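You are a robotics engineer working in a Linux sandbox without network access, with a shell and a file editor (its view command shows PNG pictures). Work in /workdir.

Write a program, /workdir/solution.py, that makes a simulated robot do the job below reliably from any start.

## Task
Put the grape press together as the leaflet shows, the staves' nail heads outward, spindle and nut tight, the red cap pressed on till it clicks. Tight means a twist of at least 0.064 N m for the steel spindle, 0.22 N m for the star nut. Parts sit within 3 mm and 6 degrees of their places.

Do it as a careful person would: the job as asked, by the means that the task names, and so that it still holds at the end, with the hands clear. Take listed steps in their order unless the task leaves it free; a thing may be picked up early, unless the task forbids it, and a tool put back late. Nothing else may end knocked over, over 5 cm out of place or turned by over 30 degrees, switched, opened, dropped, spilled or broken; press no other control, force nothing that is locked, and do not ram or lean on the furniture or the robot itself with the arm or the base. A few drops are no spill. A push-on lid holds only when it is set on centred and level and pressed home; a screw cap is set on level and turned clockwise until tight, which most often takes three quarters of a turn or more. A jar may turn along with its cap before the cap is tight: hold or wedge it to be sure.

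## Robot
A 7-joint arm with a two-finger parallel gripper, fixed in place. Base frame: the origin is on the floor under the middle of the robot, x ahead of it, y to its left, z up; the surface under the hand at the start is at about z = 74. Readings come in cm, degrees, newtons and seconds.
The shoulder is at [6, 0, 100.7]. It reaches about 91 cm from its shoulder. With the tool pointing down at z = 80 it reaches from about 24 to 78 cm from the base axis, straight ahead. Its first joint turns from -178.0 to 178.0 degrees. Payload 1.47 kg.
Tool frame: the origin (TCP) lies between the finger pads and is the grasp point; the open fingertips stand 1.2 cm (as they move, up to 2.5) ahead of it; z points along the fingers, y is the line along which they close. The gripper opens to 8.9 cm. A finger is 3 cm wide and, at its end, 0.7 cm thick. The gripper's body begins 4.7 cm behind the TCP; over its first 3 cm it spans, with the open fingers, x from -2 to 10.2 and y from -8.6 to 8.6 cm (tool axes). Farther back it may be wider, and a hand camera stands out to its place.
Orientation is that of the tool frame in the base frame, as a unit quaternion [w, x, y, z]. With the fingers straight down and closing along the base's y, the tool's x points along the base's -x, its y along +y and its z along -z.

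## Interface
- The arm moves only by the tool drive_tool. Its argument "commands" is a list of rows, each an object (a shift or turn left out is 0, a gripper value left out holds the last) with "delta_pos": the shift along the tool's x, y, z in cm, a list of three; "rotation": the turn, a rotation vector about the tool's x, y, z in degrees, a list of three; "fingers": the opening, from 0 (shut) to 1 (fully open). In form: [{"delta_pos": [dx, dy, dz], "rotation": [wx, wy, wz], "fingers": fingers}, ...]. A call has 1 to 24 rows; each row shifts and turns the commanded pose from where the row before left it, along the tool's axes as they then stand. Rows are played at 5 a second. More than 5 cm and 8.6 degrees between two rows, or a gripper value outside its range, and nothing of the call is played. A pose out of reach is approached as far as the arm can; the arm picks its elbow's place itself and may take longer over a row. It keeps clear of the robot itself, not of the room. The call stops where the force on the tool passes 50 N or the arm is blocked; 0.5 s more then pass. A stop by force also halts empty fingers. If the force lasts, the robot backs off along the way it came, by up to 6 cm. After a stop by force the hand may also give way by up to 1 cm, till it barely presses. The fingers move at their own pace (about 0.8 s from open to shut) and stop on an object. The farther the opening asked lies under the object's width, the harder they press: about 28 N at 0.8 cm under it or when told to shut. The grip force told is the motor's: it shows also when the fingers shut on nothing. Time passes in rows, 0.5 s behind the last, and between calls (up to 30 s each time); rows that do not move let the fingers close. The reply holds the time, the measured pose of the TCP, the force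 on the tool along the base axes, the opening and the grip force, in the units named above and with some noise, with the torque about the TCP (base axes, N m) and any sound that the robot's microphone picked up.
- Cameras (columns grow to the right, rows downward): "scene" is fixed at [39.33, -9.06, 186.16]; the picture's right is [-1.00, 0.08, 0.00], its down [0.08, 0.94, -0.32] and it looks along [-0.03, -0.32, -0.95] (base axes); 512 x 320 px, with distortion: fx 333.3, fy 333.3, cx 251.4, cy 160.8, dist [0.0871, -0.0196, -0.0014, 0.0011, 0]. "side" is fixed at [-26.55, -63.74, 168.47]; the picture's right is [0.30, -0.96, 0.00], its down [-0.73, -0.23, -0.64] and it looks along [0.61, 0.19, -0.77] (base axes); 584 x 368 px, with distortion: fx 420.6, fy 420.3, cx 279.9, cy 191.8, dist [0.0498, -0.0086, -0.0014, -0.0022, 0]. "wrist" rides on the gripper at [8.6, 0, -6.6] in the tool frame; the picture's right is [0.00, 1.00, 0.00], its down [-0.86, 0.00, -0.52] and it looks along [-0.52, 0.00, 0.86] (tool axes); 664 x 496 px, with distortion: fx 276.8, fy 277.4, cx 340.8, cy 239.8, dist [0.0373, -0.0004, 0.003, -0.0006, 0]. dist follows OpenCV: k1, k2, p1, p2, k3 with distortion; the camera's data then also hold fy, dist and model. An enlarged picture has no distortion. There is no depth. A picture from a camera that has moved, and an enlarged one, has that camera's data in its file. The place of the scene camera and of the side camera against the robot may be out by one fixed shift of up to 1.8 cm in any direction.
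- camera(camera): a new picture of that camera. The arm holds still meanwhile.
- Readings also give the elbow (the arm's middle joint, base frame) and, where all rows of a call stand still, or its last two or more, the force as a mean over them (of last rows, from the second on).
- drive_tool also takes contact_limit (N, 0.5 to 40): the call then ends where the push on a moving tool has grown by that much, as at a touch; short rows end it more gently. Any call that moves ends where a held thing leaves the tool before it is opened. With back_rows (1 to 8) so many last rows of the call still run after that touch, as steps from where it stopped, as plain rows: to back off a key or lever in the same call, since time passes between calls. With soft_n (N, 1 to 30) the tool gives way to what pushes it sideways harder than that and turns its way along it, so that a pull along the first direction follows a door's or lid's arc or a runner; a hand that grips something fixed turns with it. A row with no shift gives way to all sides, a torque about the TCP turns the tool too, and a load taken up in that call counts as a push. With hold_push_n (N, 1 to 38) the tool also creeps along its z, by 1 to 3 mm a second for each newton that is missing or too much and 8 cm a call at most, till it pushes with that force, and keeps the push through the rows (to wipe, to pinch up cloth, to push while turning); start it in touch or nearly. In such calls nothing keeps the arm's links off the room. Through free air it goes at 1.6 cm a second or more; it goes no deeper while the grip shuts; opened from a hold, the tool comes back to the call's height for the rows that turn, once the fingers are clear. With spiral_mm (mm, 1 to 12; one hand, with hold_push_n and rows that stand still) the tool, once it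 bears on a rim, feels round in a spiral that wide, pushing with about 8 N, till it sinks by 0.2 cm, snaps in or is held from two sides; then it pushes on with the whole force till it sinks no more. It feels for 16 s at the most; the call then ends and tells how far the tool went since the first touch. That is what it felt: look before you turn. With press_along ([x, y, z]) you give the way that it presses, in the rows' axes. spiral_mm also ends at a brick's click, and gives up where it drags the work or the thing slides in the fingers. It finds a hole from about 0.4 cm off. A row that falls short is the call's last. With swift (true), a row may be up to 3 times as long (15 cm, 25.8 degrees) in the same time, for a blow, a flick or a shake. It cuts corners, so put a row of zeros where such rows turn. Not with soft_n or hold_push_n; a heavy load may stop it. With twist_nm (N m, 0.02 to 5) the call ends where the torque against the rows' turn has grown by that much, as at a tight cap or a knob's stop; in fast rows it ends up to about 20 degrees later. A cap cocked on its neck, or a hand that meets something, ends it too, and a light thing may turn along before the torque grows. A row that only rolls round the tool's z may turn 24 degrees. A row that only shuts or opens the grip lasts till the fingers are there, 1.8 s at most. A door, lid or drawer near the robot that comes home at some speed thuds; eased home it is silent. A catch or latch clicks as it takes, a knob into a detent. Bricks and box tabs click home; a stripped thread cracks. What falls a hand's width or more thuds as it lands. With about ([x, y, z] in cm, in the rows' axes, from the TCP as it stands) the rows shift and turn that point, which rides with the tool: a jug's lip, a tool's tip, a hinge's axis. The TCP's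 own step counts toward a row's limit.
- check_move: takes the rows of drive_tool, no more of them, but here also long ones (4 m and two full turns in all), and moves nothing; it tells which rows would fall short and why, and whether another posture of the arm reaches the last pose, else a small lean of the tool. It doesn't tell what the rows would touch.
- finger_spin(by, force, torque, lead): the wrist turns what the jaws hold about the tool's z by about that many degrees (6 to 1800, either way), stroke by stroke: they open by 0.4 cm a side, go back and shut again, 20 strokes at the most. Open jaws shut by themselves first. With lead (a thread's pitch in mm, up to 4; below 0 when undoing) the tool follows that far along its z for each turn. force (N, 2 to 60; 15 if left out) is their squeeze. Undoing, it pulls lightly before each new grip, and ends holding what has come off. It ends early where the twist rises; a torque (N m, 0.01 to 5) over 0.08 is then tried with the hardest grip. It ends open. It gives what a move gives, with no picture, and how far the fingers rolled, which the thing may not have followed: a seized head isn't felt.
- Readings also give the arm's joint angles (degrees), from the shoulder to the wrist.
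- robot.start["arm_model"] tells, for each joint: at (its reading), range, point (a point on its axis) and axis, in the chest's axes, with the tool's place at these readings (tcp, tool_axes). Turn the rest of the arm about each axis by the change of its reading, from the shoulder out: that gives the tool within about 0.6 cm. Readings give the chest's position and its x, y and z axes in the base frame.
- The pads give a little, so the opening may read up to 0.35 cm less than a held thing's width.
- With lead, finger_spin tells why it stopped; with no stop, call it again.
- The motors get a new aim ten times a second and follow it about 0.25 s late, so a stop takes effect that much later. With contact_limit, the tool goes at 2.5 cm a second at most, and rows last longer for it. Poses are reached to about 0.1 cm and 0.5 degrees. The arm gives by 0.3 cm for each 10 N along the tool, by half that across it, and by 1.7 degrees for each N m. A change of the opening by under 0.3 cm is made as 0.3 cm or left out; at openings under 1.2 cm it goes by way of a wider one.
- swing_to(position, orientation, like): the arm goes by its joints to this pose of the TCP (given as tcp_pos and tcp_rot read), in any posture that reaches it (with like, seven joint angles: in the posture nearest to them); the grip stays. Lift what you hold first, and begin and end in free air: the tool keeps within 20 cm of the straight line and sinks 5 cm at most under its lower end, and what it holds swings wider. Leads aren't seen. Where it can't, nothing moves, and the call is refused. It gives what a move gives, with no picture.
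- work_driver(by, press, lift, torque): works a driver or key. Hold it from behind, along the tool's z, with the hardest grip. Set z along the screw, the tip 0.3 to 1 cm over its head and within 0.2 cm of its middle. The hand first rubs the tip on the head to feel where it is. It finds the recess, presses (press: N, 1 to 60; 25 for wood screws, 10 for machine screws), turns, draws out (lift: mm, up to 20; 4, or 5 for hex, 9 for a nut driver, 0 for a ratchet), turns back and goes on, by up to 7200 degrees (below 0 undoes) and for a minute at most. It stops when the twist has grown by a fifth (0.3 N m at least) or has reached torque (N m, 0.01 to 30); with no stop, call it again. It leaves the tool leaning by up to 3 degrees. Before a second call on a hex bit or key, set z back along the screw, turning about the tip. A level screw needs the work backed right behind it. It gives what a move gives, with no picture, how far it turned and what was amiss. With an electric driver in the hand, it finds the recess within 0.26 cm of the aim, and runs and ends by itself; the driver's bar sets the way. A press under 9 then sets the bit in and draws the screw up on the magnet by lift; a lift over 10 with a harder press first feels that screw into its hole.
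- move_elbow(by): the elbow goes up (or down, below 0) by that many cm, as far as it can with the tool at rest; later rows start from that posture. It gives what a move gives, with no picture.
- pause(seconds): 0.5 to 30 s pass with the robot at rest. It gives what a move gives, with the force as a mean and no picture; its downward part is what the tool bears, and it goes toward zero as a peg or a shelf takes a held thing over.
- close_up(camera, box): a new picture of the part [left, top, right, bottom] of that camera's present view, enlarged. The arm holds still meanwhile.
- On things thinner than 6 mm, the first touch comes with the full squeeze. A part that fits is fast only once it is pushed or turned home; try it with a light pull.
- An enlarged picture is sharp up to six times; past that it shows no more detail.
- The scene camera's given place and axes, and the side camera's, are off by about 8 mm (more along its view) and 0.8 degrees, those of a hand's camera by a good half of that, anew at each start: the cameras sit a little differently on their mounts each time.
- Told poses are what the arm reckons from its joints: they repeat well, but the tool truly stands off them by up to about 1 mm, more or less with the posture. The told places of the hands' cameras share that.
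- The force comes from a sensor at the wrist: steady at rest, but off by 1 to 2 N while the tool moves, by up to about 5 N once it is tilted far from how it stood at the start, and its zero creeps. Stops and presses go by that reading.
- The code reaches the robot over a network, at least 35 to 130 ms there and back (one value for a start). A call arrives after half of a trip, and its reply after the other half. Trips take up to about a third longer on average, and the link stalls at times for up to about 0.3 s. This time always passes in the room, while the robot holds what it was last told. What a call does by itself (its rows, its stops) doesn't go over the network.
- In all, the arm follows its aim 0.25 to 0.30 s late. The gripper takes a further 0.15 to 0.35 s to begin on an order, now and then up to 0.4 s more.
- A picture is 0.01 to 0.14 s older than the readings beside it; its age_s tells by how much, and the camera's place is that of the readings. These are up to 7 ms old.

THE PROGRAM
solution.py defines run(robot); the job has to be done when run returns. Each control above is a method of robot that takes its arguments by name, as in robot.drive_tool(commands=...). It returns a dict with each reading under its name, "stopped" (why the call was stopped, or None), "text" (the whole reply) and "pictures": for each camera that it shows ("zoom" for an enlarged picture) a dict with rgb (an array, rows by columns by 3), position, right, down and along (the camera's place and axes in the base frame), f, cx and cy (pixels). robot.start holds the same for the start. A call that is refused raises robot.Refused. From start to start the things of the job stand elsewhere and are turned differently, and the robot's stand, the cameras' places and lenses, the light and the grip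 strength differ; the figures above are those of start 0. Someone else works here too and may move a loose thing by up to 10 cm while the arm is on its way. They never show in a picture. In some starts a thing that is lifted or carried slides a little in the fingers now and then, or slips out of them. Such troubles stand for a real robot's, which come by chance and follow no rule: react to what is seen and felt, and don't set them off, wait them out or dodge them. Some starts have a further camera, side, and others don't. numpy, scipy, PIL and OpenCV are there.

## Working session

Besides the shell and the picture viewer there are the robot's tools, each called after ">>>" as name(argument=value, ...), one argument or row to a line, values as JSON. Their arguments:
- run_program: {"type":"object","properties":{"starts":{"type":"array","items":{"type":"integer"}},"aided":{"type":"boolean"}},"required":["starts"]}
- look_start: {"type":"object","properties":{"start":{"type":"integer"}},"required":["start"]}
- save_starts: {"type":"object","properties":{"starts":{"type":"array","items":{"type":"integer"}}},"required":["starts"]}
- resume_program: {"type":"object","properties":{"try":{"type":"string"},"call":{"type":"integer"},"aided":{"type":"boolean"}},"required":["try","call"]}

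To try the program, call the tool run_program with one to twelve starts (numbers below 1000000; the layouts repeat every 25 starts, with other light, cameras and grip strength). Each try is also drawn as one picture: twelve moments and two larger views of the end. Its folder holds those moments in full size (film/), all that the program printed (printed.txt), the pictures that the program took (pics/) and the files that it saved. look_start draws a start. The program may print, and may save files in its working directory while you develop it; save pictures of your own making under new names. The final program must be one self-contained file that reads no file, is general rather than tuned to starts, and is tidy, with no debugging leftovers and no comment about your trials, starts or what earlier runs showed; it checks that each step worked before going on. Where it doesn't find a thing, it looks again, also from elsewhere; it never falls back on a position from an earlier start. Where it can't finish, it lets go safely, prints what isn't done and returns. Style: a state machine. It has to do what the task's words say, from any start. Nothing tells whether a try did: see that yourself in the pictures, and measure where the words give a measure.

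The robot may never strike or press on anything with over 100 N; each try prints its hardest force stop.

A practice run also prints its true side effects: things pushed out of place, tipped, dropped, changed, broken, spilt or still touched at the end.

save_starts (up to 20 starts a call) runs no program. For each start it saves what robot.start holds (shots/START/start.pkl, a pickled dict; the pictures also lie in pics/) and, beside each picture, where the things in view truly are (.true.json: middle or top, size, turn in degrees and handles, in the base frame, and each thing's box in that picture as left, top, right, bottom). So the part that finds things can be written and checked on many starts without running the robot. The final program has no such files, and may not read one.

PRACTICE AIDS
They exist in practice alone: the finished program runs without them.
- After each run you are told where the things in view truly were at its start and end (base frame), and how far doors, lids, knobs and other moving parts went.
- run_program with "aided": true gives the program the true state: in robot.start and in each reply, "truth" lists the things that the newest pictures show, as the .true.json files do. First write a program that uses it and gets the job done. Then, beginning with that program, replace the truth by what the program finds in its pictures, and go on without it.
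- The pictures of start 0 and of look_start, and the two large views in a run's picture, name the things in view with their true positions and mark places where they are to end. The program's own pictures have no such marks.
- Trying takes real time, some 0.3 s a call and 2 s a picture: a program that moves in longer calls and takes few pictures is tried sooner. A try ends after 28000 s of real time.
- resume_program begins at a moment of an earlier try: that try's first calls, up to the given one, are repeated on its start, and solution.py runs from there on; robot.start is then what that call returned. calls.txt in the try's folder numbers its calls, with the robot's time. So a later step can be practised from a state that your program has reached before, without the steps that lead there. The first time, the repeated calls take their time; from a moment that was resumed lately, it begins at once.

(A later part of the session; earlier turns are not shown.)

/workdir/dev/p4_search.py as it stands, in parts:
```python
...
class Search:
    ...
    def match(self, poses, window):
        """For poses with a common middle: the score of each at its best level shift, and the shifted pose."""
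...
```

```bash
cd /workdir/runs; cat > ../dev/lg.py <<'E'
import sys,re,glob
s=sys.argv[1]; d='/workdir/runs/'+s if '_' in s else sorted(glob.glob(f'/workdir/runs/*_start{s}'))[-1]
a,b=(float(x) for x in sys.argv[2].split('-')) if len(sys.argv)>2 else (0,1e9)
out=[];t=0
for l in open(d+'/log.txt'):
    l=re.sub(r'\s+',' ',l.strip()).replace('[ ','[').replace(' ]',']').replace('-0. ','0 ').replace('0. ','0 ').replace('-0.]','0]').replace('0.]','0]').replace('0.','.').replace(', ',' ')
    l=re.sub(r'stopped in row \d+: ','',l); l=re.sub(r'the force on the tool changed.*?\[','TOUCH [',l); l=re.sub(r'the torque grew.*?\[','TWIST [',l); l=re.sub(r'(\d)\. ',r'\1 ',l)
    m=re.match(r'(\d+)/\d+ \[(\d+)\] (\w+)(.*)',l)
    if m:
        t=int(m[1])
        if a<=t<=b and m[3] not in('choose','prepare'): out.append(('\n%d[%s] '%(t,m[2]) if m[3] in('approach','find','examine','recover','carry','check','feel') else ' | ')+m[3].upper()+m[4])
    elif a<=t<=b:
        if l.startswith('pic') and '-v' not in sys.argv: l='#'+l.split()[1]
        out.append('; '+l.replace('fit ',''))
print(''.join(out))
E
python ../dev/lg.py 4 40-290 -v; python ../dev/lg.py 4 640-1300
```

```text
 | IDENTIFY; pic 7 err [.08 -.01 .06] q [17 -39 10 137 11 51 -9]; pic 8 err [-.02 .03 .02] q [-9 -39 -3 138 -2 50 2]
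52[0] APPROACH spindle w1.2 o2.8 take [-36 46 88 0 0 -6.] leave [12 53 94 0 0 -84.] -> pan; pic 9 err [-.03 .08 -.12] q [-19 0 -17 121 0 59 -6]; stand+ r.25 s.78 [-.16 -.1 0] [0 0 0]; spindle r.25 s.84 [-.01 0 0] [-.1 .1 0]; colour .51 | GRASP
85[0] CARRY w 1.15 F [-.3 0 -1.3]; pic 10 err [.04 .12 0] q [4 12 10 103 -2 65 -82]; spindle r.25 s.70 [.02 0 .01] [-.1 -.4 0]; pan+ r.25 s.75 [.03 -.01 -.01] [0 0 0] | LOWER; stop TOUCH [58 11.32 94.26] F [-.2 .1 .6] M [.0 -.01 .0] w 1.15 | START_THREAD [.08 .08 .24] F [-.2 .1 .6] | RELEASE [-.01 .26 .34] F [-2.8 -.9 -5.] | SCREW_SPINDLE; stop the twist at the wrist rose to the torque asked for [57.93 11.42 93.37] F [-.2 .0 .4] M [.0 -.03 -.01] w 1.84
234[0] CHECK; pic 11 err [0 -.02 .01] q [5 12 8 99 -2 70 -23]; pan+ r.25 s.78 [-.03 -.08 -.01] [0 0 0]; spindle r.50 s.87 [-.03 -.02 .08] [.2 -.2 0]; colour .33
236[1] APPROACH drain grid w2.2 o3.8 take [-21 65 79 36 -6 9.] leave [12 52 86 36 3 -4.] -> pan; pic 12 err [-.05 .01 .07] q [-2 26 -20 124 -10 -4 23]; drain grid r.70 s.93 [-.08 .08 0] [0 0 .1] | GRASP
255[1] CARRY w 2.2 F [-.4 -.1 -.6]; pic 13 err [-.02 -.03 .04] q [8 -13 4 137 9 20 -11]; drain grid r.25 s.90 [-.02 -.02 .06] [.1 .2 0]; pan+ r.25 s.73 [-.03 .06 0] [0 0 0] | LOWER; stop TOUCH [56.64 1.97 9.56] F [-2.2 -.2 -.4] M [.05 -.06 .03] w 2.2
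267[1] FEEL [.02 -.05 4.81] F [-2.2 -.2 -.4]
268[1] CARRY w 2.2 F [-4 -.6 -1.]; pic 14 err [.1 0 -.06] q [9 -13 3 137 9 20 -12]; drain grid r.25 s.90 [-.01 0 -.01] [0 -.4 -.1]; pan+ r.25 s.73 [0 .03 0] [0 0 0] | LOWER; stop TOUCH [56.72 11.05 99.48] F [-.9 -.4 -.8] M [.02 .0 .01] w 2.2
275[1] FEEL [.07 .04 13.74] F [-.9 -.4 -.8] | LOWER; stop TOUCH [56.63 11.03 89.88] F [-4.5 -1.5 .9] M [.02 -.03 .0] w 2.2
290[1] FEEL [-.03 .01 4.14] F [-4.5 -1.5 .9]
 | RELEASE [-.16 -.1 -.01] F [.7 .2 -.2]
642[11] CHECK; #47; pan+ r.25 s.60 [.02 0 -.01] [0 0 0]; pan+ r.70 s.59 [.02 -.01 -.01] [0 0 0]; stave r.50 s.75 [.01 -.02 .05] [.2 .2 -.1]
644[12] APPROACH hoop w1.0 o2.6 take [39 41 77 0 0 -54.] leave [21 56 91 0 0 -66.] -> pan; #48; hoop r.70 s.80 [-.2 -.08 -.01] [.1 0 .6] | GRASP; TROUBLE the fingers missed the hoop
657[12] RECOVER
658[12] APPROACH hoop w1.0 o2.6 take [39 41 77 0 0 -55.] leave [21 56 91 0 0 -66.] -> pan; #49; hoop r.70 s.01 [-.06 -.07 0] [0 0 0]; colour .00
662[12] FIND; #50; #51; hoop r.70 s.66 [-.14 -.02 0] [0 0 .3]; hoop r.70 s.65 [-.13 -.02 0] [0 0 -.4]
675[12] EXAMINE; #52; #53; #54; hoop r.90 s.70 [-.04 -.22 .05] [1.5 -.7 .5]; hoop r.90 s.64 [-.09 -.16 .05] [.6 -1.6 -1.8]
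688[12] APPROACH hoop w1.0 o2.6 take [33 36 77 1 1 -64.] leave [21 56 91 0 0 -66.] -> pan; #55; hoop r.70 s.68 [.07 .15 0] [-.1 0 .2] | GRASP
699[12] CARRY w 1.01 F [.1 -.1 -2.5]; #56; hoop r.25 s.58 [-.09 0 .16] [0 .8 0]; pan+ r.25 s.69 [-.01 0 -.01] [0 0 -.1] | LOWER | RELEASE [-.16 -.05 .15] F [.1 .2 -.8]
712[12] CHECK; #57; pan+ r.25 s.66 [.03 0 -.01] [0 0 .1]; hoop r.50 s.74 [-.01 .08 -.02] [-.9 -.4 .2]
714[13] APPROACH pressing board w3.96 o5.6 take [-20 52 83 0 0 46.] leave [12 54 91 0 0 16.] -> pan; #58; pressing board r.70 s.88 [-.1 .05 0] [0 0 0] | GRASP
734[13] CARRY w 4.0 F [.1 -.1 -.6]; #59; pressing board r.25 s.74 [-.05 -.02 .05] [.2 -.7 0]; pan+ r.25 s.80 [-.09 -.02 0] [0 0 0] | LOWER; stop TOUCH [59.07 11.22 93.44] F [.0 -.2 -.2] M [.04 .02 -.02] w 4.0
747[13] FEEL [-.2 -.1 1.7] F [0 -.2 -.2]
748[13] CARRY w 4.0 F [-.1 -.2 -.5]; #60; pressing board r.25 s.49 [.08 -.01 0] [0 .6 0]; pressing board r.70 s.75 [-.17 -.01 .02] [0 -1.9 -.1]; pressing board r.70 s.76 [-.21 0 -.31] [0 -1.6 0]; pressing board r.70 s.39 [-.38 -.01 .02] [.1 -2.9 0]; pressing board r.70 s.39 [.02 .01 .14] [-.2 .5 -.1]; pressing board r.70 s.76 [.67 0 -.18] [0 8 -.1]; pressing board r.70 s.33 [-.39 -.01 .26] [.1 -3.6 .1]; pressing board r.70 s.33 [-.15 -.01 -.08] [.2 .6 .1]; pan+ r.25 s.77 [.01 0 0] [0 0 0] | LOWER | RELEASE [.01 -.08 -.09] F [-.3 -.6 2.8]
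762[13] CHECK; #61; pan+ r.25 s.76 [-.02 -.01 -.01] [0 0 0]; pressing board r.50 s.97 [.05 .01 -.21] [.2 .4 -.1]
765[14] APPROACH pressing board w3.96 o5.6 take [-33 59 83 0 0 0] leave [13 52 91 0 0 -163.] -> pan; #62; pressing board r.70 s.86 [-.13 .04 0] [0 0 0] | GRASP
777[14] CARRY w 4.0 F [.2 0 -.6]; #63; pressing board r.25 s.83 [0 -.01 .08] [.1 -.3 0]; pan+ r.25 s.80 [.03 .13 0] [0 0 0] | LOWER | RELEASE [-.08 -.06 -.06] F [-.1 .1 .9]
800[14] CHECK; #64; pan+ r.25 s.73 [-.01 .02 -.01] [0 0 0]; pressing board r.50 s.84 [-.05 .04 -.08] [-.4 -.4 .3]
802[15] APPROACH thrust plate w5.55 o7.2 take [-3 34 76 0 0 7.] leave [12 53 93 0 0 16.] -> pan; #65; thrust plate r.70 s.66 [-.14 .06 0] [0 0 .1] | GRASP
821[15] CARRY w 5.47 F [.1 .2 -1.7]; #66; thrust plate r.25 s.82 [-.05 -.01 .04] [-.2 -.7 0]; pan+ r.25 s.82 [-.03 -.16 0] [0 0 0] | LOWER | RELEASE [-.16 -.04 -.02] F [.4 -.1 -1.8]
832[15] CHECK; #67; pan+ r.25 s.77 [-.01 .03 0] [0 0 .1]; thrust plate r.50 s.74 [.04 -.01 .12] [.1 .1 0]
834[16] APPROACH star nut w5.4 o7.0 take [-21 40 77 0 0 -41.] leave [12 53 95 0 0 -74.] -> pan; #68; star nut r.70 s.34 [-.21 .05 0] [0 0 0]
840[16] FIND; #69; #70; star nut r.70 s.71 [-.12 .03 .01] [0 0 -.5]; star nut r.70 s.35 [-.14 -.01 0] [0 0 -.1]; star nut r.70 s.34 [.13 -.01 0] [0 0 -1.1]; star nut r.70 s.40 [-.45 .21 0] [0 0 2.4]
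850[16] EXAMINE; #71; #72; #73; star nut r.90 s.58 [0 .05 .18] [1 -.5 -.8]; star nut r.90 s.34 [.07 -.13 -.18] [-2.8 5.6 -1.4]; star nut r.90 s.31 [-.07 .06 -.15] [2.3 2.6 -1.4]
863[16] APPROACH star nut w5.4 o7.0 take [-22 39 77 0 1 -43.] leave [12 53 95 0 0 -74.] -> pan; #74; star nut r.70 s.60 [.03 .04 0] [0 0 .4] | GRASP
874[16] CARRY w 5.4 F [0 .3 -1.5]; #75; star nut r.25 s.58 [.06 -.01 .04] [-.1 1.1 0]; pan+ r.25 s.76 [.1 .02 0] [0 0 -.1] | LOWER; stop TOUCH [57.78 11.04 98.44] F [-.1 .0 .4] M [.03 .01 .0] w 5.4
882[16] FEEL [-.12 -.13 2.74] F [-.1 0 .4]
884[16] CARRY w 5.4 F [-.2 .1 -1.4]; #76; star nut r.25 s.64 [-.02 -.01 .02] [-.1 .4 -.1]; pan+ r.25 s.78 [0 .01 0] [0 0 0] | LOWER; stop TOUCH [57.88 11.32 95.88] F [.1 3.1 .2] M [.07 -.02 -.01] w 5.4 | RELEASE [-.04 .12 .16] F [.1 3.1 .2] | SCREW_NUT; stop TWIST [57.84 11.17 94.96] F [.2 .3 -.2] M [-.08 -.02 -.12] w 5.4; stop TWIST [57.89 11.4 95.03] F [.6 .6 .0] M [.06 .05 -.24] w 5.4; stop TWIST [57.9 11.39 95.07] F [-.6 .1 -.1] M [.03 -.04 -.23] w 5.4; stop TWIST [57.9 11.46 95.08] F [.2 .9 -.3] M [.09 .04 -.29] w 5.4
1039[16] CHECK; #77; pan+ r.25 s.76 [0 -.05 0] [0 0 0]; star nut r.50 s.48 [0 -.01 .08] [0 -.1 -.5]; colour .51
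1041[17] APPROACH cap w2.18 o3.8 take [-15 28 77 0 0 35.] leave [12 53 97 0 0 -4.] -> pan; #78; cap r.70 s.86 [-.11 .08 0] [0 0 0] | GRASP
1056[17] CARRY w 2.16 F [-.1 .3 -.2]; #79; cap r.25 s.90 [-.02 -.01 .03] [-.1 .4 0]; pan+ r.25 s.78 [-.04 .01 0] [0 0 0] | LOWER; stop TOUCH [58.18 11.37 97.58] F [-.4 .3 .0] M [.03 .04 -.02] w 2.16
1064[17] FEEL [.02 -.07 .53] F [-.4 .3 0]
1065[17] CARRY w 2.16 F [0 .2 -.2]; #80; cap r.25 s.89 [-.03 -.01 0] [0 -1 0]; pan+ r.25 s.76 [-.01 .01 0] [0 0 0] | LOWER; stop TOUCH [58.2 11.47 97.66] F [-.4 .2 .1] M [-.02 .04 -.01] w 2.16
1071[17] FEEL [.03 .03 .6] F [-.4 .2 .1]; stop it sank and bears again or is held from two sides; the commanded pose is now the measured o [58.11 11.46 97.03] F [-1.5 .0 3.2] M [.01 .02 -.02] w 2.16 | LOWER | RELEASE [.04 0 -.05] F [-1.7 -.2 5.9] | PRESS_CAP; stop TOUCH [57.96 11.37 98.62] F [-.1 .1 .5] M [.02 -.01 -.01] w .0; stop None snap [57.92 11.37 98.49] F [-3.2 -.7 13.4] M [-.06 .13 -.01] w .0
1093[17] CHECK; #81; pan+ r.25 s.82 [-.01 .01 0] [0 0 0]; cap r.50 s.85 [0 -.01 .12] [-.1 0 0]
1096[18] APPROACH cup w5.55 o7.2 take [-27 31 79 0 0 3.] leave [-5 51 80 0 0 59.] -> pan; #82; cup r.70 s.82 [-.14 -.07 -.01] [0 0 -.1] | GRASP
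1108[18] CARRY w 5.47 F [.4 .3 -.6]; #83; cup r.25 s.81 [-.1 -.03 .1] [.1 -.5 0]; pan+ r.25 s.67 [-.01 -.05 -.01] [0 0 0] | LOWER; stop TOUCH [56.85 -4.62 79.96] F [.0 .9 .2] M [.05 -.01 .0] w 5.47 | RELEASE [.03 -.01 .11] F [0 .9 .2]
1119[18] CHECK; #84; pan+ r.25 s.65 [.07 0 0] [0 0 .1]; cup r.50 s.87 [.02 -.01 .15] [.2 .2 0]
1121[19] EXAMINE; #85; #86; #87; spout r.90 s.80 [.03 .06 .24] [-.7 -.8 -.6]; spout r.90 s.57 [.11 .06 -.04] [2.1 9 -3.3]; spout r.90 s.55 [.08 .4 -.01] [-2 0 -2.]; spout r.90 s.53 [.13 .33 .09] [-3.4 8.4 -.9]; spout r.90 s.46 [.09 .22 .34] [7 4.1 -1.2]; spout r.90 s.47 [-.15 .22 .33] [4.4 4.2 -3.6]
1137[19] APPROACH spout w2.5 o3.3 take [27 60 78 19 -21 47.] leave [27 63 77 15 -23 57.] -> table; #88; spout r.70 s.89 [-.01 .04 0] [0 0 .2] | GRASP
1170[19] CARRY w 2.59 F [.1 .2 -.5]; #89; spout r.25 s.63 [.01 -.03 .04] [-.1 -.2 -.1] | LOWER; stop TOUCH [61.66 27.88 77.69] F [.4 .2 .1] M [-.01 -.02 -.03] w 2.59 | RELEASE [-.13 -.2 .28] F [.4 .2 .1]
1178[19] CHECK
1180[19] APPROACH spout w2.5 o3.3 take [25 63 78 -13 19 55.] leave [-1 51 83 0 0 92.] -> pan; #90; spout r.70 s.83 [-.2 -.2 0] [0 0 .3] | GRASP
1193[19] CARRY w 2.59 F [.5 .6 -.2]; #91; spout r.25 s.67 [0 0 0] [0 -.2 .3]; pan+ r.25 s.81 [-.09 .06 0] [0 0 .1] | LOWER; stop TOUCH [57.15 -.88 83.1] F [.1 1.8 .8] M [.08 .03 -.01] w 2.59 | RELEASE [.02 .07 .13] F [.1 1.8 .8]
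1208[19] CHECK; #92; pan+ r.25 s.75 [-.03 -.01 -.02] [0 0 0]; spout r.50 s.75 [.03 .01 .22] [-.8 .7 .2] | REVIEW | PARK | REPORT
```

```bash
cd /workdir/runs; python ../dev/lg.py 4 289-420; python ../dev/lg.py 4 420-640 | grep -o "RELEASE.*\|FEEL.*\|stave r.50.*"; echo ==== 9; python ../dev/lg.py 9 | grep -v "APPROACH stave\|CHECK" | cut -c1-330 | head -40; echo ==== 1;  python ../dev/lg.py 1 50-150
```

```text
290[1] FEEL [-.03 .01 4.14] F [-4.5 -1.5 .9]
291[1] CARRY w 2.2 F [-4.6 -2 -2.4]; #15; drain grid r.25 s.90 [-.03 0 -.02] [0 -1.2 0]; pan+ r.25 s.72 [0 .03 0] [0 0 -.1] | LOWER; stop TOUCH [56.83 11.06 99.68] F [-.5 -.3 -.6] M [.02 -.05 .01] w 2.2
298[1] FEEL [.18 .05 13.97] F [-.5 -.3 -.6] | LOWER | RELEASE [-.05 -.03 .13] F [-.4 -.4 -.4]
315[1] CHECK; #16; pan+ r.25 s.65 [.03 -.11 -.02] [0 0 0]; drain grid r.50 s.89 [-.01 -.01 .05] [.4 -.3 0]
318[2] APPROACH stave w.8 o2.4 take [41 55 85 0 0 -60] leave [11 59 91 0 0 105.] -> pan; #17; rack+ r.25 s.87 [0 -.02 .01] [0 0 0]; stave r.25 s.78 [-.02 .03 0] [-.2 .1 .1] | GRASP
333[2] CARRY w .79 F [.2 -.1 -.1]; #18; stave r.25 s.79 [-.08 0 -.01] [-.1 -.1 0]; pan+ r.25 s.69 [-.12 .1 -.01] [0 0 0] | LOWER | RELEASE [.09 0 .8] F [.2 -.2 .2]
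350[2] CHECK; #19; pan+ r.25 s.71 [.02 -.01 -.01] [0 0 0]; stave r.50 s.89 [0 .01 .01] [-.1 0 .1]
352[3] APPROACH stave w.8 o2.4 take [45 58 85 0 0 -56.] leave [14 59 91 0 0 72.] -> pan; #20; rack+ r.25 s.87 [0 -.02 -.03] [0 0 -.1]; stave r.25 s.71 [0 -.02 0] [.1 .2 .3] | GRASP
371[3] CARRY w .79 F [.1 0 .3]; #21; stave r.25 s.83 [-.06 .01 0] [-.2 -.5 0]; pan+ r.25 s.78 [-.02 -.04 -.01] [0 0 0] | LOWER | RELEASE [.09 .02 1.29] F [-1.1 .6 3.6]
390[3] CHECK; #22; pan+ r.25 s.75 [.02 -.02 0] [0 0 0]; stave r.50 s.90 [.01 0 .05] [0 .1 .1]
392[4] APPROACH stave w.8 o2.4 take [38 60 85 0 0 118.] leave [8 57 91 0 0 -42.] -> pan; #23; rack+ r.25 s.90 [-.2 .03 -.05] [0 0 .1]; stave r.25 s.91 [.02 -.02 0] [.1 .2 -.2] | GRASP
404[4] CARRY w .79 F [0 0 .1]; #24; stave r.25 s.81 [-.07 -.01 0] [.1 -.7 -.1]; pan+ r.25 s.78 [.14 0 -.01] [0 0 .1] | LOWER; stop TOUCH [62.37 7.7 92.44] F [-.3 -.2 .3] M [-.01 .05 -.01] w .79
417[4] FEEL [.13 -.07 1.35] F [-.3 -.2 .3]
418[4] CARRY w .79 F [0 .1 -.1]; #25; stave r.25 s.83 [0 -.02 .01] [.2 0 0]; pan+ r.25 s.77 [.05 .01 -.01] [0 0 0] | LOWER
RELEASE [-.01 -.05 1.01] F [0 -.2 0]
stave r.50 s.80 [-.02 0 -.01] [.1 -.3 .2]
RELEASE [-.08 -.03 1.01] F [-.4 .3 0]
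stave r.50 s.84 [0 -.02 -.03] [.2 -.1 -.2]
RELEASE [-.02 -.06 1.01] F [0 -.1 .2]
stave r.50 s.84 [0 -.01 .01] [.1 0 .1]
RELEASE [-.05 -.07 1.01] F [.9 0 .3]
stave r.50 s.76 [.01 .03 .04] [-.4 .1 -.1]
RELEASE [-.05 -.15 1.09] F [.4 .4 .1]
stave r.50 s.92 [0 -.01 -.02] [.1 0 .2]
RELEASE [-.13 -.12 1.06] F [1.5 .7 -.2]
stave r.50 s.81 [0 .03 .05] [-.3 0 -.2]
RELEASE [-.06 -.21 .01] F [1.3 -.3 .2]
stave r.50 s.81 [-.02 -.03 -.01] [.2 -.3 -.2]
RELEASE [-.16 -.1 -.01] F [.7 .2 -.2]
==== 9
 | SURVEY; #1; #2; #3 | CALIBRATE; #4; #5; #6 | IDENTIFY; #7; #8
45[0] APPROACH spindle w1.2 o2.8 take [11 52 88 0 0 1.] leave [60 59 94 0 0 -86.] -> pan; #9; stand+ r.25 s.31 [-.02 .04 0] [0 0 0]; stand+ r.70 s.68 [.22 -.34 0] [0 0 0]; spindle r.25 s.91 [.03 -.01 0] [.3 .5 0]; colour .55 | GRASP
79[0] CARRY w 1.15 F [.1 .2 -1.4]; #10; spindle r.25 s.64 [-.02 .03 -.02] [-.3 .7 0]; pan+ r.25 s.76 [.04 .06 -.01] [0 0 0] | LOWER; stop TOUCH [35.91 51.27 94.09] F [-.2 -.1 -.6] M [-.04 -.05 -.02] w 1.11 | START_THREAD [-.02 -.04 -.01] F [-.2 -.1 -.6] | RELEASE [.11 -.16 -.06] F [-.2 -3.7 -6.9] | SCREW_SPINDLE; stop the twist 
228[1] APPROACH drain grid w2.2 o3.8 take [29 66 79 28 -22 39.] leave [60 58 86 36 4 -6.] -> pan; #12; drain grid r.70 s.93 [.24 -.26 0] [0 0 .3] | GRASP
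250[1] CARRY w 2.15 F [-2.2 .9 -1.5]; #13; drain grid r.25 s.84 [.04 .08 -.04] [-.7 -.3 -.4]; pan+ r.25 s.77 [.05 .08 0] [0 0 .1] | LOWER; stop TOUCH [35.51 49.99 85.58] F [-.4 2.9 -.4] M [-.16 -.26 -.15] w 2.15 | RELEASE [.03 -.09 .02] F [-.4 2.9 -.4]
282[2] CARRY w .81 F [-.4 0 -.5]; #16; stave r.25 s.47 [-.08 .06 .01] [-.7 -1 .1]; stave r.70 s.58 [-.15 .06 .16] [-.6 -.9 .1]; stave r.70 s.66 [-.28 .05 -.09] [-.6 0 .1]; stave r.70 s.46 [-.08 .05 .03] [-.6 .1 .1]; stave r.70 s.41 [-.3 .05 .02] [-.7 -3 -.1]; stave r.70 s.46 [.32 .06 .07] [-.7 2.9 0]; stave r.70 s.35 [-.26 .06 -
319[3] CARRY w .81 F [-.3 -.3 -.6]; #19; stave r.25 s.63 [-.05 .05 0] [-.6 -.9 .1]; pan+ r.25 s.74 [-.04 0 -.01] [0 0 -.1] | LOWER | RELEASE [.02 -.11 1.01] F [-.8 .1 0]
351[4] CARRY w .81 F [-.4 .3 -.4]; #22; stave r.25 s.59 [.01 -.02 .02] [.2 -.4 0]; pan+ r.25 s.78 [.02 .02 0] [0 0 -.2] | LOWER | RELEASE [.02 -.05 .87] F [-.6 .2 -.1]
381[5] CARRY w .81 F [-.3 .3 -.2]; #25; stave r.25 s.65 [-.05 .05 .01] [-.5 -1.2 .1]; pan+ r.25 s.75 [-.08 -.03 -.01] [0 0 .2] | LOWER | RELEASE [-.05 .08 .89] F [-.1 0 -.2]
413[6] CARRY w .81 F [-.5 .5 .1]; #28; stave r.25 s.52 [.05 .02 .02] [-.1 0 .1]; stave r.70 s.59 [.01 .02 .07] [-.2 .1 .2]; stave r.70 s.44 [.03 .02 .01] [-.1 .5 .2]; stave r.70 s.43 [.12 .02 .06] [-.1 .7 .2]; stave r.70 s.42 [.04 0 -.05] [0 .2 .1]; stave r.70 s.42 [.19 .05 .12] [-.6 2.2 .3]; stave r.70 s.40 [-.11 .03 -.1] [-.3 
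442[7] CARRY w .81 F [-.1 .4 -.4]; #31; stave r.25 s.67 [.07 .06 .02] [-.6 .2 .1]; pan+ r.25 s.74 [-.06 -.05 -.01] [0 0 0] | LOWER | RELEASE [.05 .02 1.03] F [.9 2.7 .7]
472[8] CARRY w .81 F [.1 .5 -.8]; #34; stave r.25 s.53 [.03 0 .01] [.1 .1 0]; stave r.70 s.50 [0 0 .05] [.1 .1 .1]; stave r.70 s.47 [-.19 0 -.09] [.1 0 .1]; stave r.70 s.51 [.14 .01 -.03] [-.1 2.5 .2]; stave r.70 s.49 [.02 .01 -.09] [0 .7 0]; stave r.70 s.40 [.03 .02 -.04] [-.2 2.3 .1]; stave r.70 s.41 [-.09 .02 -.07] [-.3 -.8 .
503[9] CARRY w .81 F [.4 .6 .4]; #37; stave r.25 s.57 [-.01 .04 0] [-.4 -.6 -.1]; pan+ r.25 s.74 [-.05 .02 0] [0 0 .2] | LOWER | RELEASE [-.09 0 .92] F [1.2 1 -.4]
529[10] CARRY w .81 F [.5 .8 .2]; #40; stave r.25 s.53 [0 .01 0] [-.1 -.5 0]; stave r.70 s.53 [-.03 .01 .02] [-.2 -.5 0]; stave r.70 s.56 [-.06 .01 -.18] [-.1 0 0]; stave r.70 s.62 [-.1 .01 -.08] [0 -1.8 -.2]; stave r.70 s.31 [-.29 .04 -.15] [-.4 -1.8 -.2]; stave r.70 s.24 [.36 -.01 .16] [0 2.5 .1]; stave r.70 s.34 [-.15 .04 -.0
558[11] CARRY w .81 F [1.1 .8 1.]; #43; stave r.25 s.48 [.04 0 -.01] [0 -.3 0]; stave r.70 s.48 [0 0 .03] [0 -.4 0]; stave r.70 s.44 [.07 0 -.1] [0 -.1 0]; stave r.70 s.47 [-.09 0 -.04] [0 1 -.1]; stave r.70 s.32 [-.16 0 -.19] [-.1 -1.8 0]; stave r.70 s.45 [.19 -.01 .02] [-.1 .9 .1]; stave r.70 s.34 [-.02 .01 0] [-.1 -1 -.1]; st
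574[12] APPROACH hoop w1.0 o2.6 take [79 46 77 0 0 -60] leave [67 62 91 0 0 -69.] -> pan; #45; hoop r.70 s.89 [.25 -.01 0] [0 0 .2] | GRASP
584[12] CARRY w 1.0 F [-.7 .3 -2.4]; #46; hoop r.25 s.82 [-.03 .08 -.07] [.2 -.7 -.5]; pan+ r.25 s.67 [-.05 -.06 0] [0 0 0] | LOWER | RELEASE [.04 .14 .04] F [-.3 .4 -1.3]
599[13] APPROACH pressing board w3.96 o5.6 take [27 55 83 0 0 -23.] leave [59 61 91 0 0 13.] -> pan; #48; pressing board r.70 s.77 [.25 -.19 0] [0 .1 -.4] | GRASP
610[13] CARRY w 4.0 F [-.5 .2 -.9]; #49; pressing board r.25 s.67 [.02 .06 .01] [-.6 -.9 -.2]; pan+ r.25 s.77 [-.07 -.06 0] [0 0 -.1] | LOWER; stop TOUCH [36.83 52.11 93.32] F [-.5 .4 -.2] M [-.04 -.07 -.02] w 4.0
623[13] FEEL [.05 -.04 1.78] F [-.5 .4 -.2]
624[13] CARRY w 4.0 F [-.2 .3 -.7]; #50; pressing board r.25 s.72 [-.13 .01 0] [0 -1.4 0]; pan+ r.25 s.78 [.02 -.03 0] [0 0 0] | LOWER; stop TOUCH [36.7 52.22 93.25] F [-.8 .9 .0] M [-.14 -.09 -.03] w 4.0
635[13] FEEL [-.04 .11 1.73] F [-.8 .9 0] | LOWER; stop TOUCH [37.02 52.46 92.85] F [.2 3.2 -1.2] M [.12 -.21 -.02] w 4.0
654[13] FEEL [.12 -.04 1.33] F [.2 3.2 -1.2]
655[13] CARRY w 4.0 F [-.1 1.1 -1.3]; #51; pressing board r.25 s.41 [.02 -.06 .02] [.5 -.5 .1]; pressing board r.70 s.76 [-.08 -.12 -.23] [1.2 -6.1 .5]; pressing board r.70 s.45 [-.33 -.07 -.04] [.7 -1.4 .2]; pressing board r.70 s.57 [-.17 -.08 -.34] [.9 1.8 .3]; pressing board r.70 s.36 [.08 .02 .15] [-.2 -1.1 -.2]; pressing bo
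667[13] FEEL [-.05 -.06 1.69] F [-.7 1.1 -.1] | LOWER; stop TOUCH [36.77 52.06 92.52] F [.0 2.4 -.6] M [-.04 -.25 -.05] w 4.0
686[13] FEEL [.1 0 1.33] F [0 2.4 -.6]; TROUBLE the pressing board does not go in
686[13] RECOVER
687[13] CARRY w 4.0 F [-.8 1.7 -1.]; #52; pressing board r.25 s.43 [.04 .01 0] [0 .7 .1]; pressing board r.70 s.51 [-.31 .05 0] [-.6 -2.8 -.2]; pressing board r.70 s.43 [-.2 0 -.15] [0 .7 0]; pressing board r.70 s.27 [-.11 .03 -.07] [-.4 -.1 0]; pressing board r.70 s.44 [-.1 .03 .17] [-.3 -1.1 0]; pressing board r.70 s.52 [.35 .
699[13] FEEL [-.07 -.03 1.29] F [-.7 1.6 .2]; TROUBLE the pressing board does not go in
699[13] RECOVER
700[13] CARRY w 4.0 F [-1.2 1.3 -.8]; #53; pressing board r.25 s.55 [-.04 .03 0] [-.3 -.5 -.2]; pressing board r.70 s.55 [-.06 .05 -.03] [-.5 -1 -.3]; pressing board r.70 s.61 [-.13 .05 -.13] [-.5 1 -.4]; pressing board r.70 s.32 [-.08 .04 -.06] [-.4 0 -.2]; pressing board r.70 s.42 [.02 .01 .16] [-.1 -.4 -.1]; pressing board r.
712[13] FEEL [-.09 0 .97] F [-.8 1.6 .5]; TROUBLE the pressing board does not go in
712[13] RECOVER
713[13] CARRY w 4.0 F [-1.5 1 -.8]; #54; pressing board r.25 s.59 [-.07 .01 -.03] [-.1 -1.2 -.1]; pan+ r.25 s.76 [0 -.04 0] [0 0 -.2] | LOWER; stop TOUCH [36.81 52.3 92.33] F [-.5 1.7 -.2] M [-.13 -.21 -.07] w 4.0
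725[13] FEEL [-.04 .1 .88] F [-.5 1.7 -.2]; TROUBLE the pressing board does not go in | GIVE_UP | PARK | REPORT
==== 1
 | GRASP
85[0] CARRY w 1.0 F [-.1 -.1 -2.4]; #10; hoop r.25 s.98 [0 .03 .03] [-.1 -.2 .2] | LOWER; stop TOUCH [9.96 55.62 76.7] F [-.4 .0 -1.6] M [-.16 -.06 -.01] w 1.0 | RELEASE [-.02 -.02 -.03] F [-.4 0 -1.6]
96[0] CHECK | MAKE_ROOM
97[0] APPROACH thrust plate w5.55 o7.2 take [35 54 76 0 0 5.] leave [2 64 76 0 0 2.] -> table; #11; thrust plate r.70 s.82 [.05 -.06 0] [0 0 0] | GRASP
111[0] CARRY w 5.55 F [-.1 .1 -1.9]; #12; thrust plate r.25 s.90 [-.05 .04 .05] [-.1 .1 -.1] | LOWER; stop TOUCH [7.53 2.23 76.22] F [.5 .3 -.1] M [-.09 -.01 .02] w 5.55 | RELEASE [.26 .19 -.06] F [.5 .3 -.1]
121[0] CHECK | MAKE_ROOM
122[0] APPROACH star nut w5.4 o7.0 take [25 55 77 0 0 -20] leave [21 56 77 0 0 -9.] -> table; #13; star nut r.70 s.11 [.01 .02 0] [0 0 .1]; colour .00
127[0] FIND; #14; #15; star nut r.70 s.86 [.04 -.08 .01] [0 0 -.4]; star nut r.70 s.51 [.02 -.05 0] [0 0 .2]; star nut r.70 s.55 [-.03 .03 0] [0 0 .2]; star nut r.70 s.48 [.63 .34 0] [0 0 -.8] | MAKE_ROOM
137[0] APPROACH pan w.52 o2.1 take [45 61 84 0 0 87.] leave [47 52 84 0 0 89.] -> table; #16; pan+ r.25 s.84 [-.06 0 -.02] [0 0 0] | GRASP; stop TOUCH [49.06 43.21 85.12] F [-.4 -.4 .7] M [.01 -.05 .0] w 2.12; TROUBLE the fingers met something on their way to the pan
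147[0] RECOVER | MAKE_ROOM
149[0] APPROACH pan w.52 o2.1 take [45 61 84 0 0 87.] leave [43 52 84 0 0 85.] -> table; #17; pan+ r.25 s.82 [0 -.04 -.02] [0 0 0]
```

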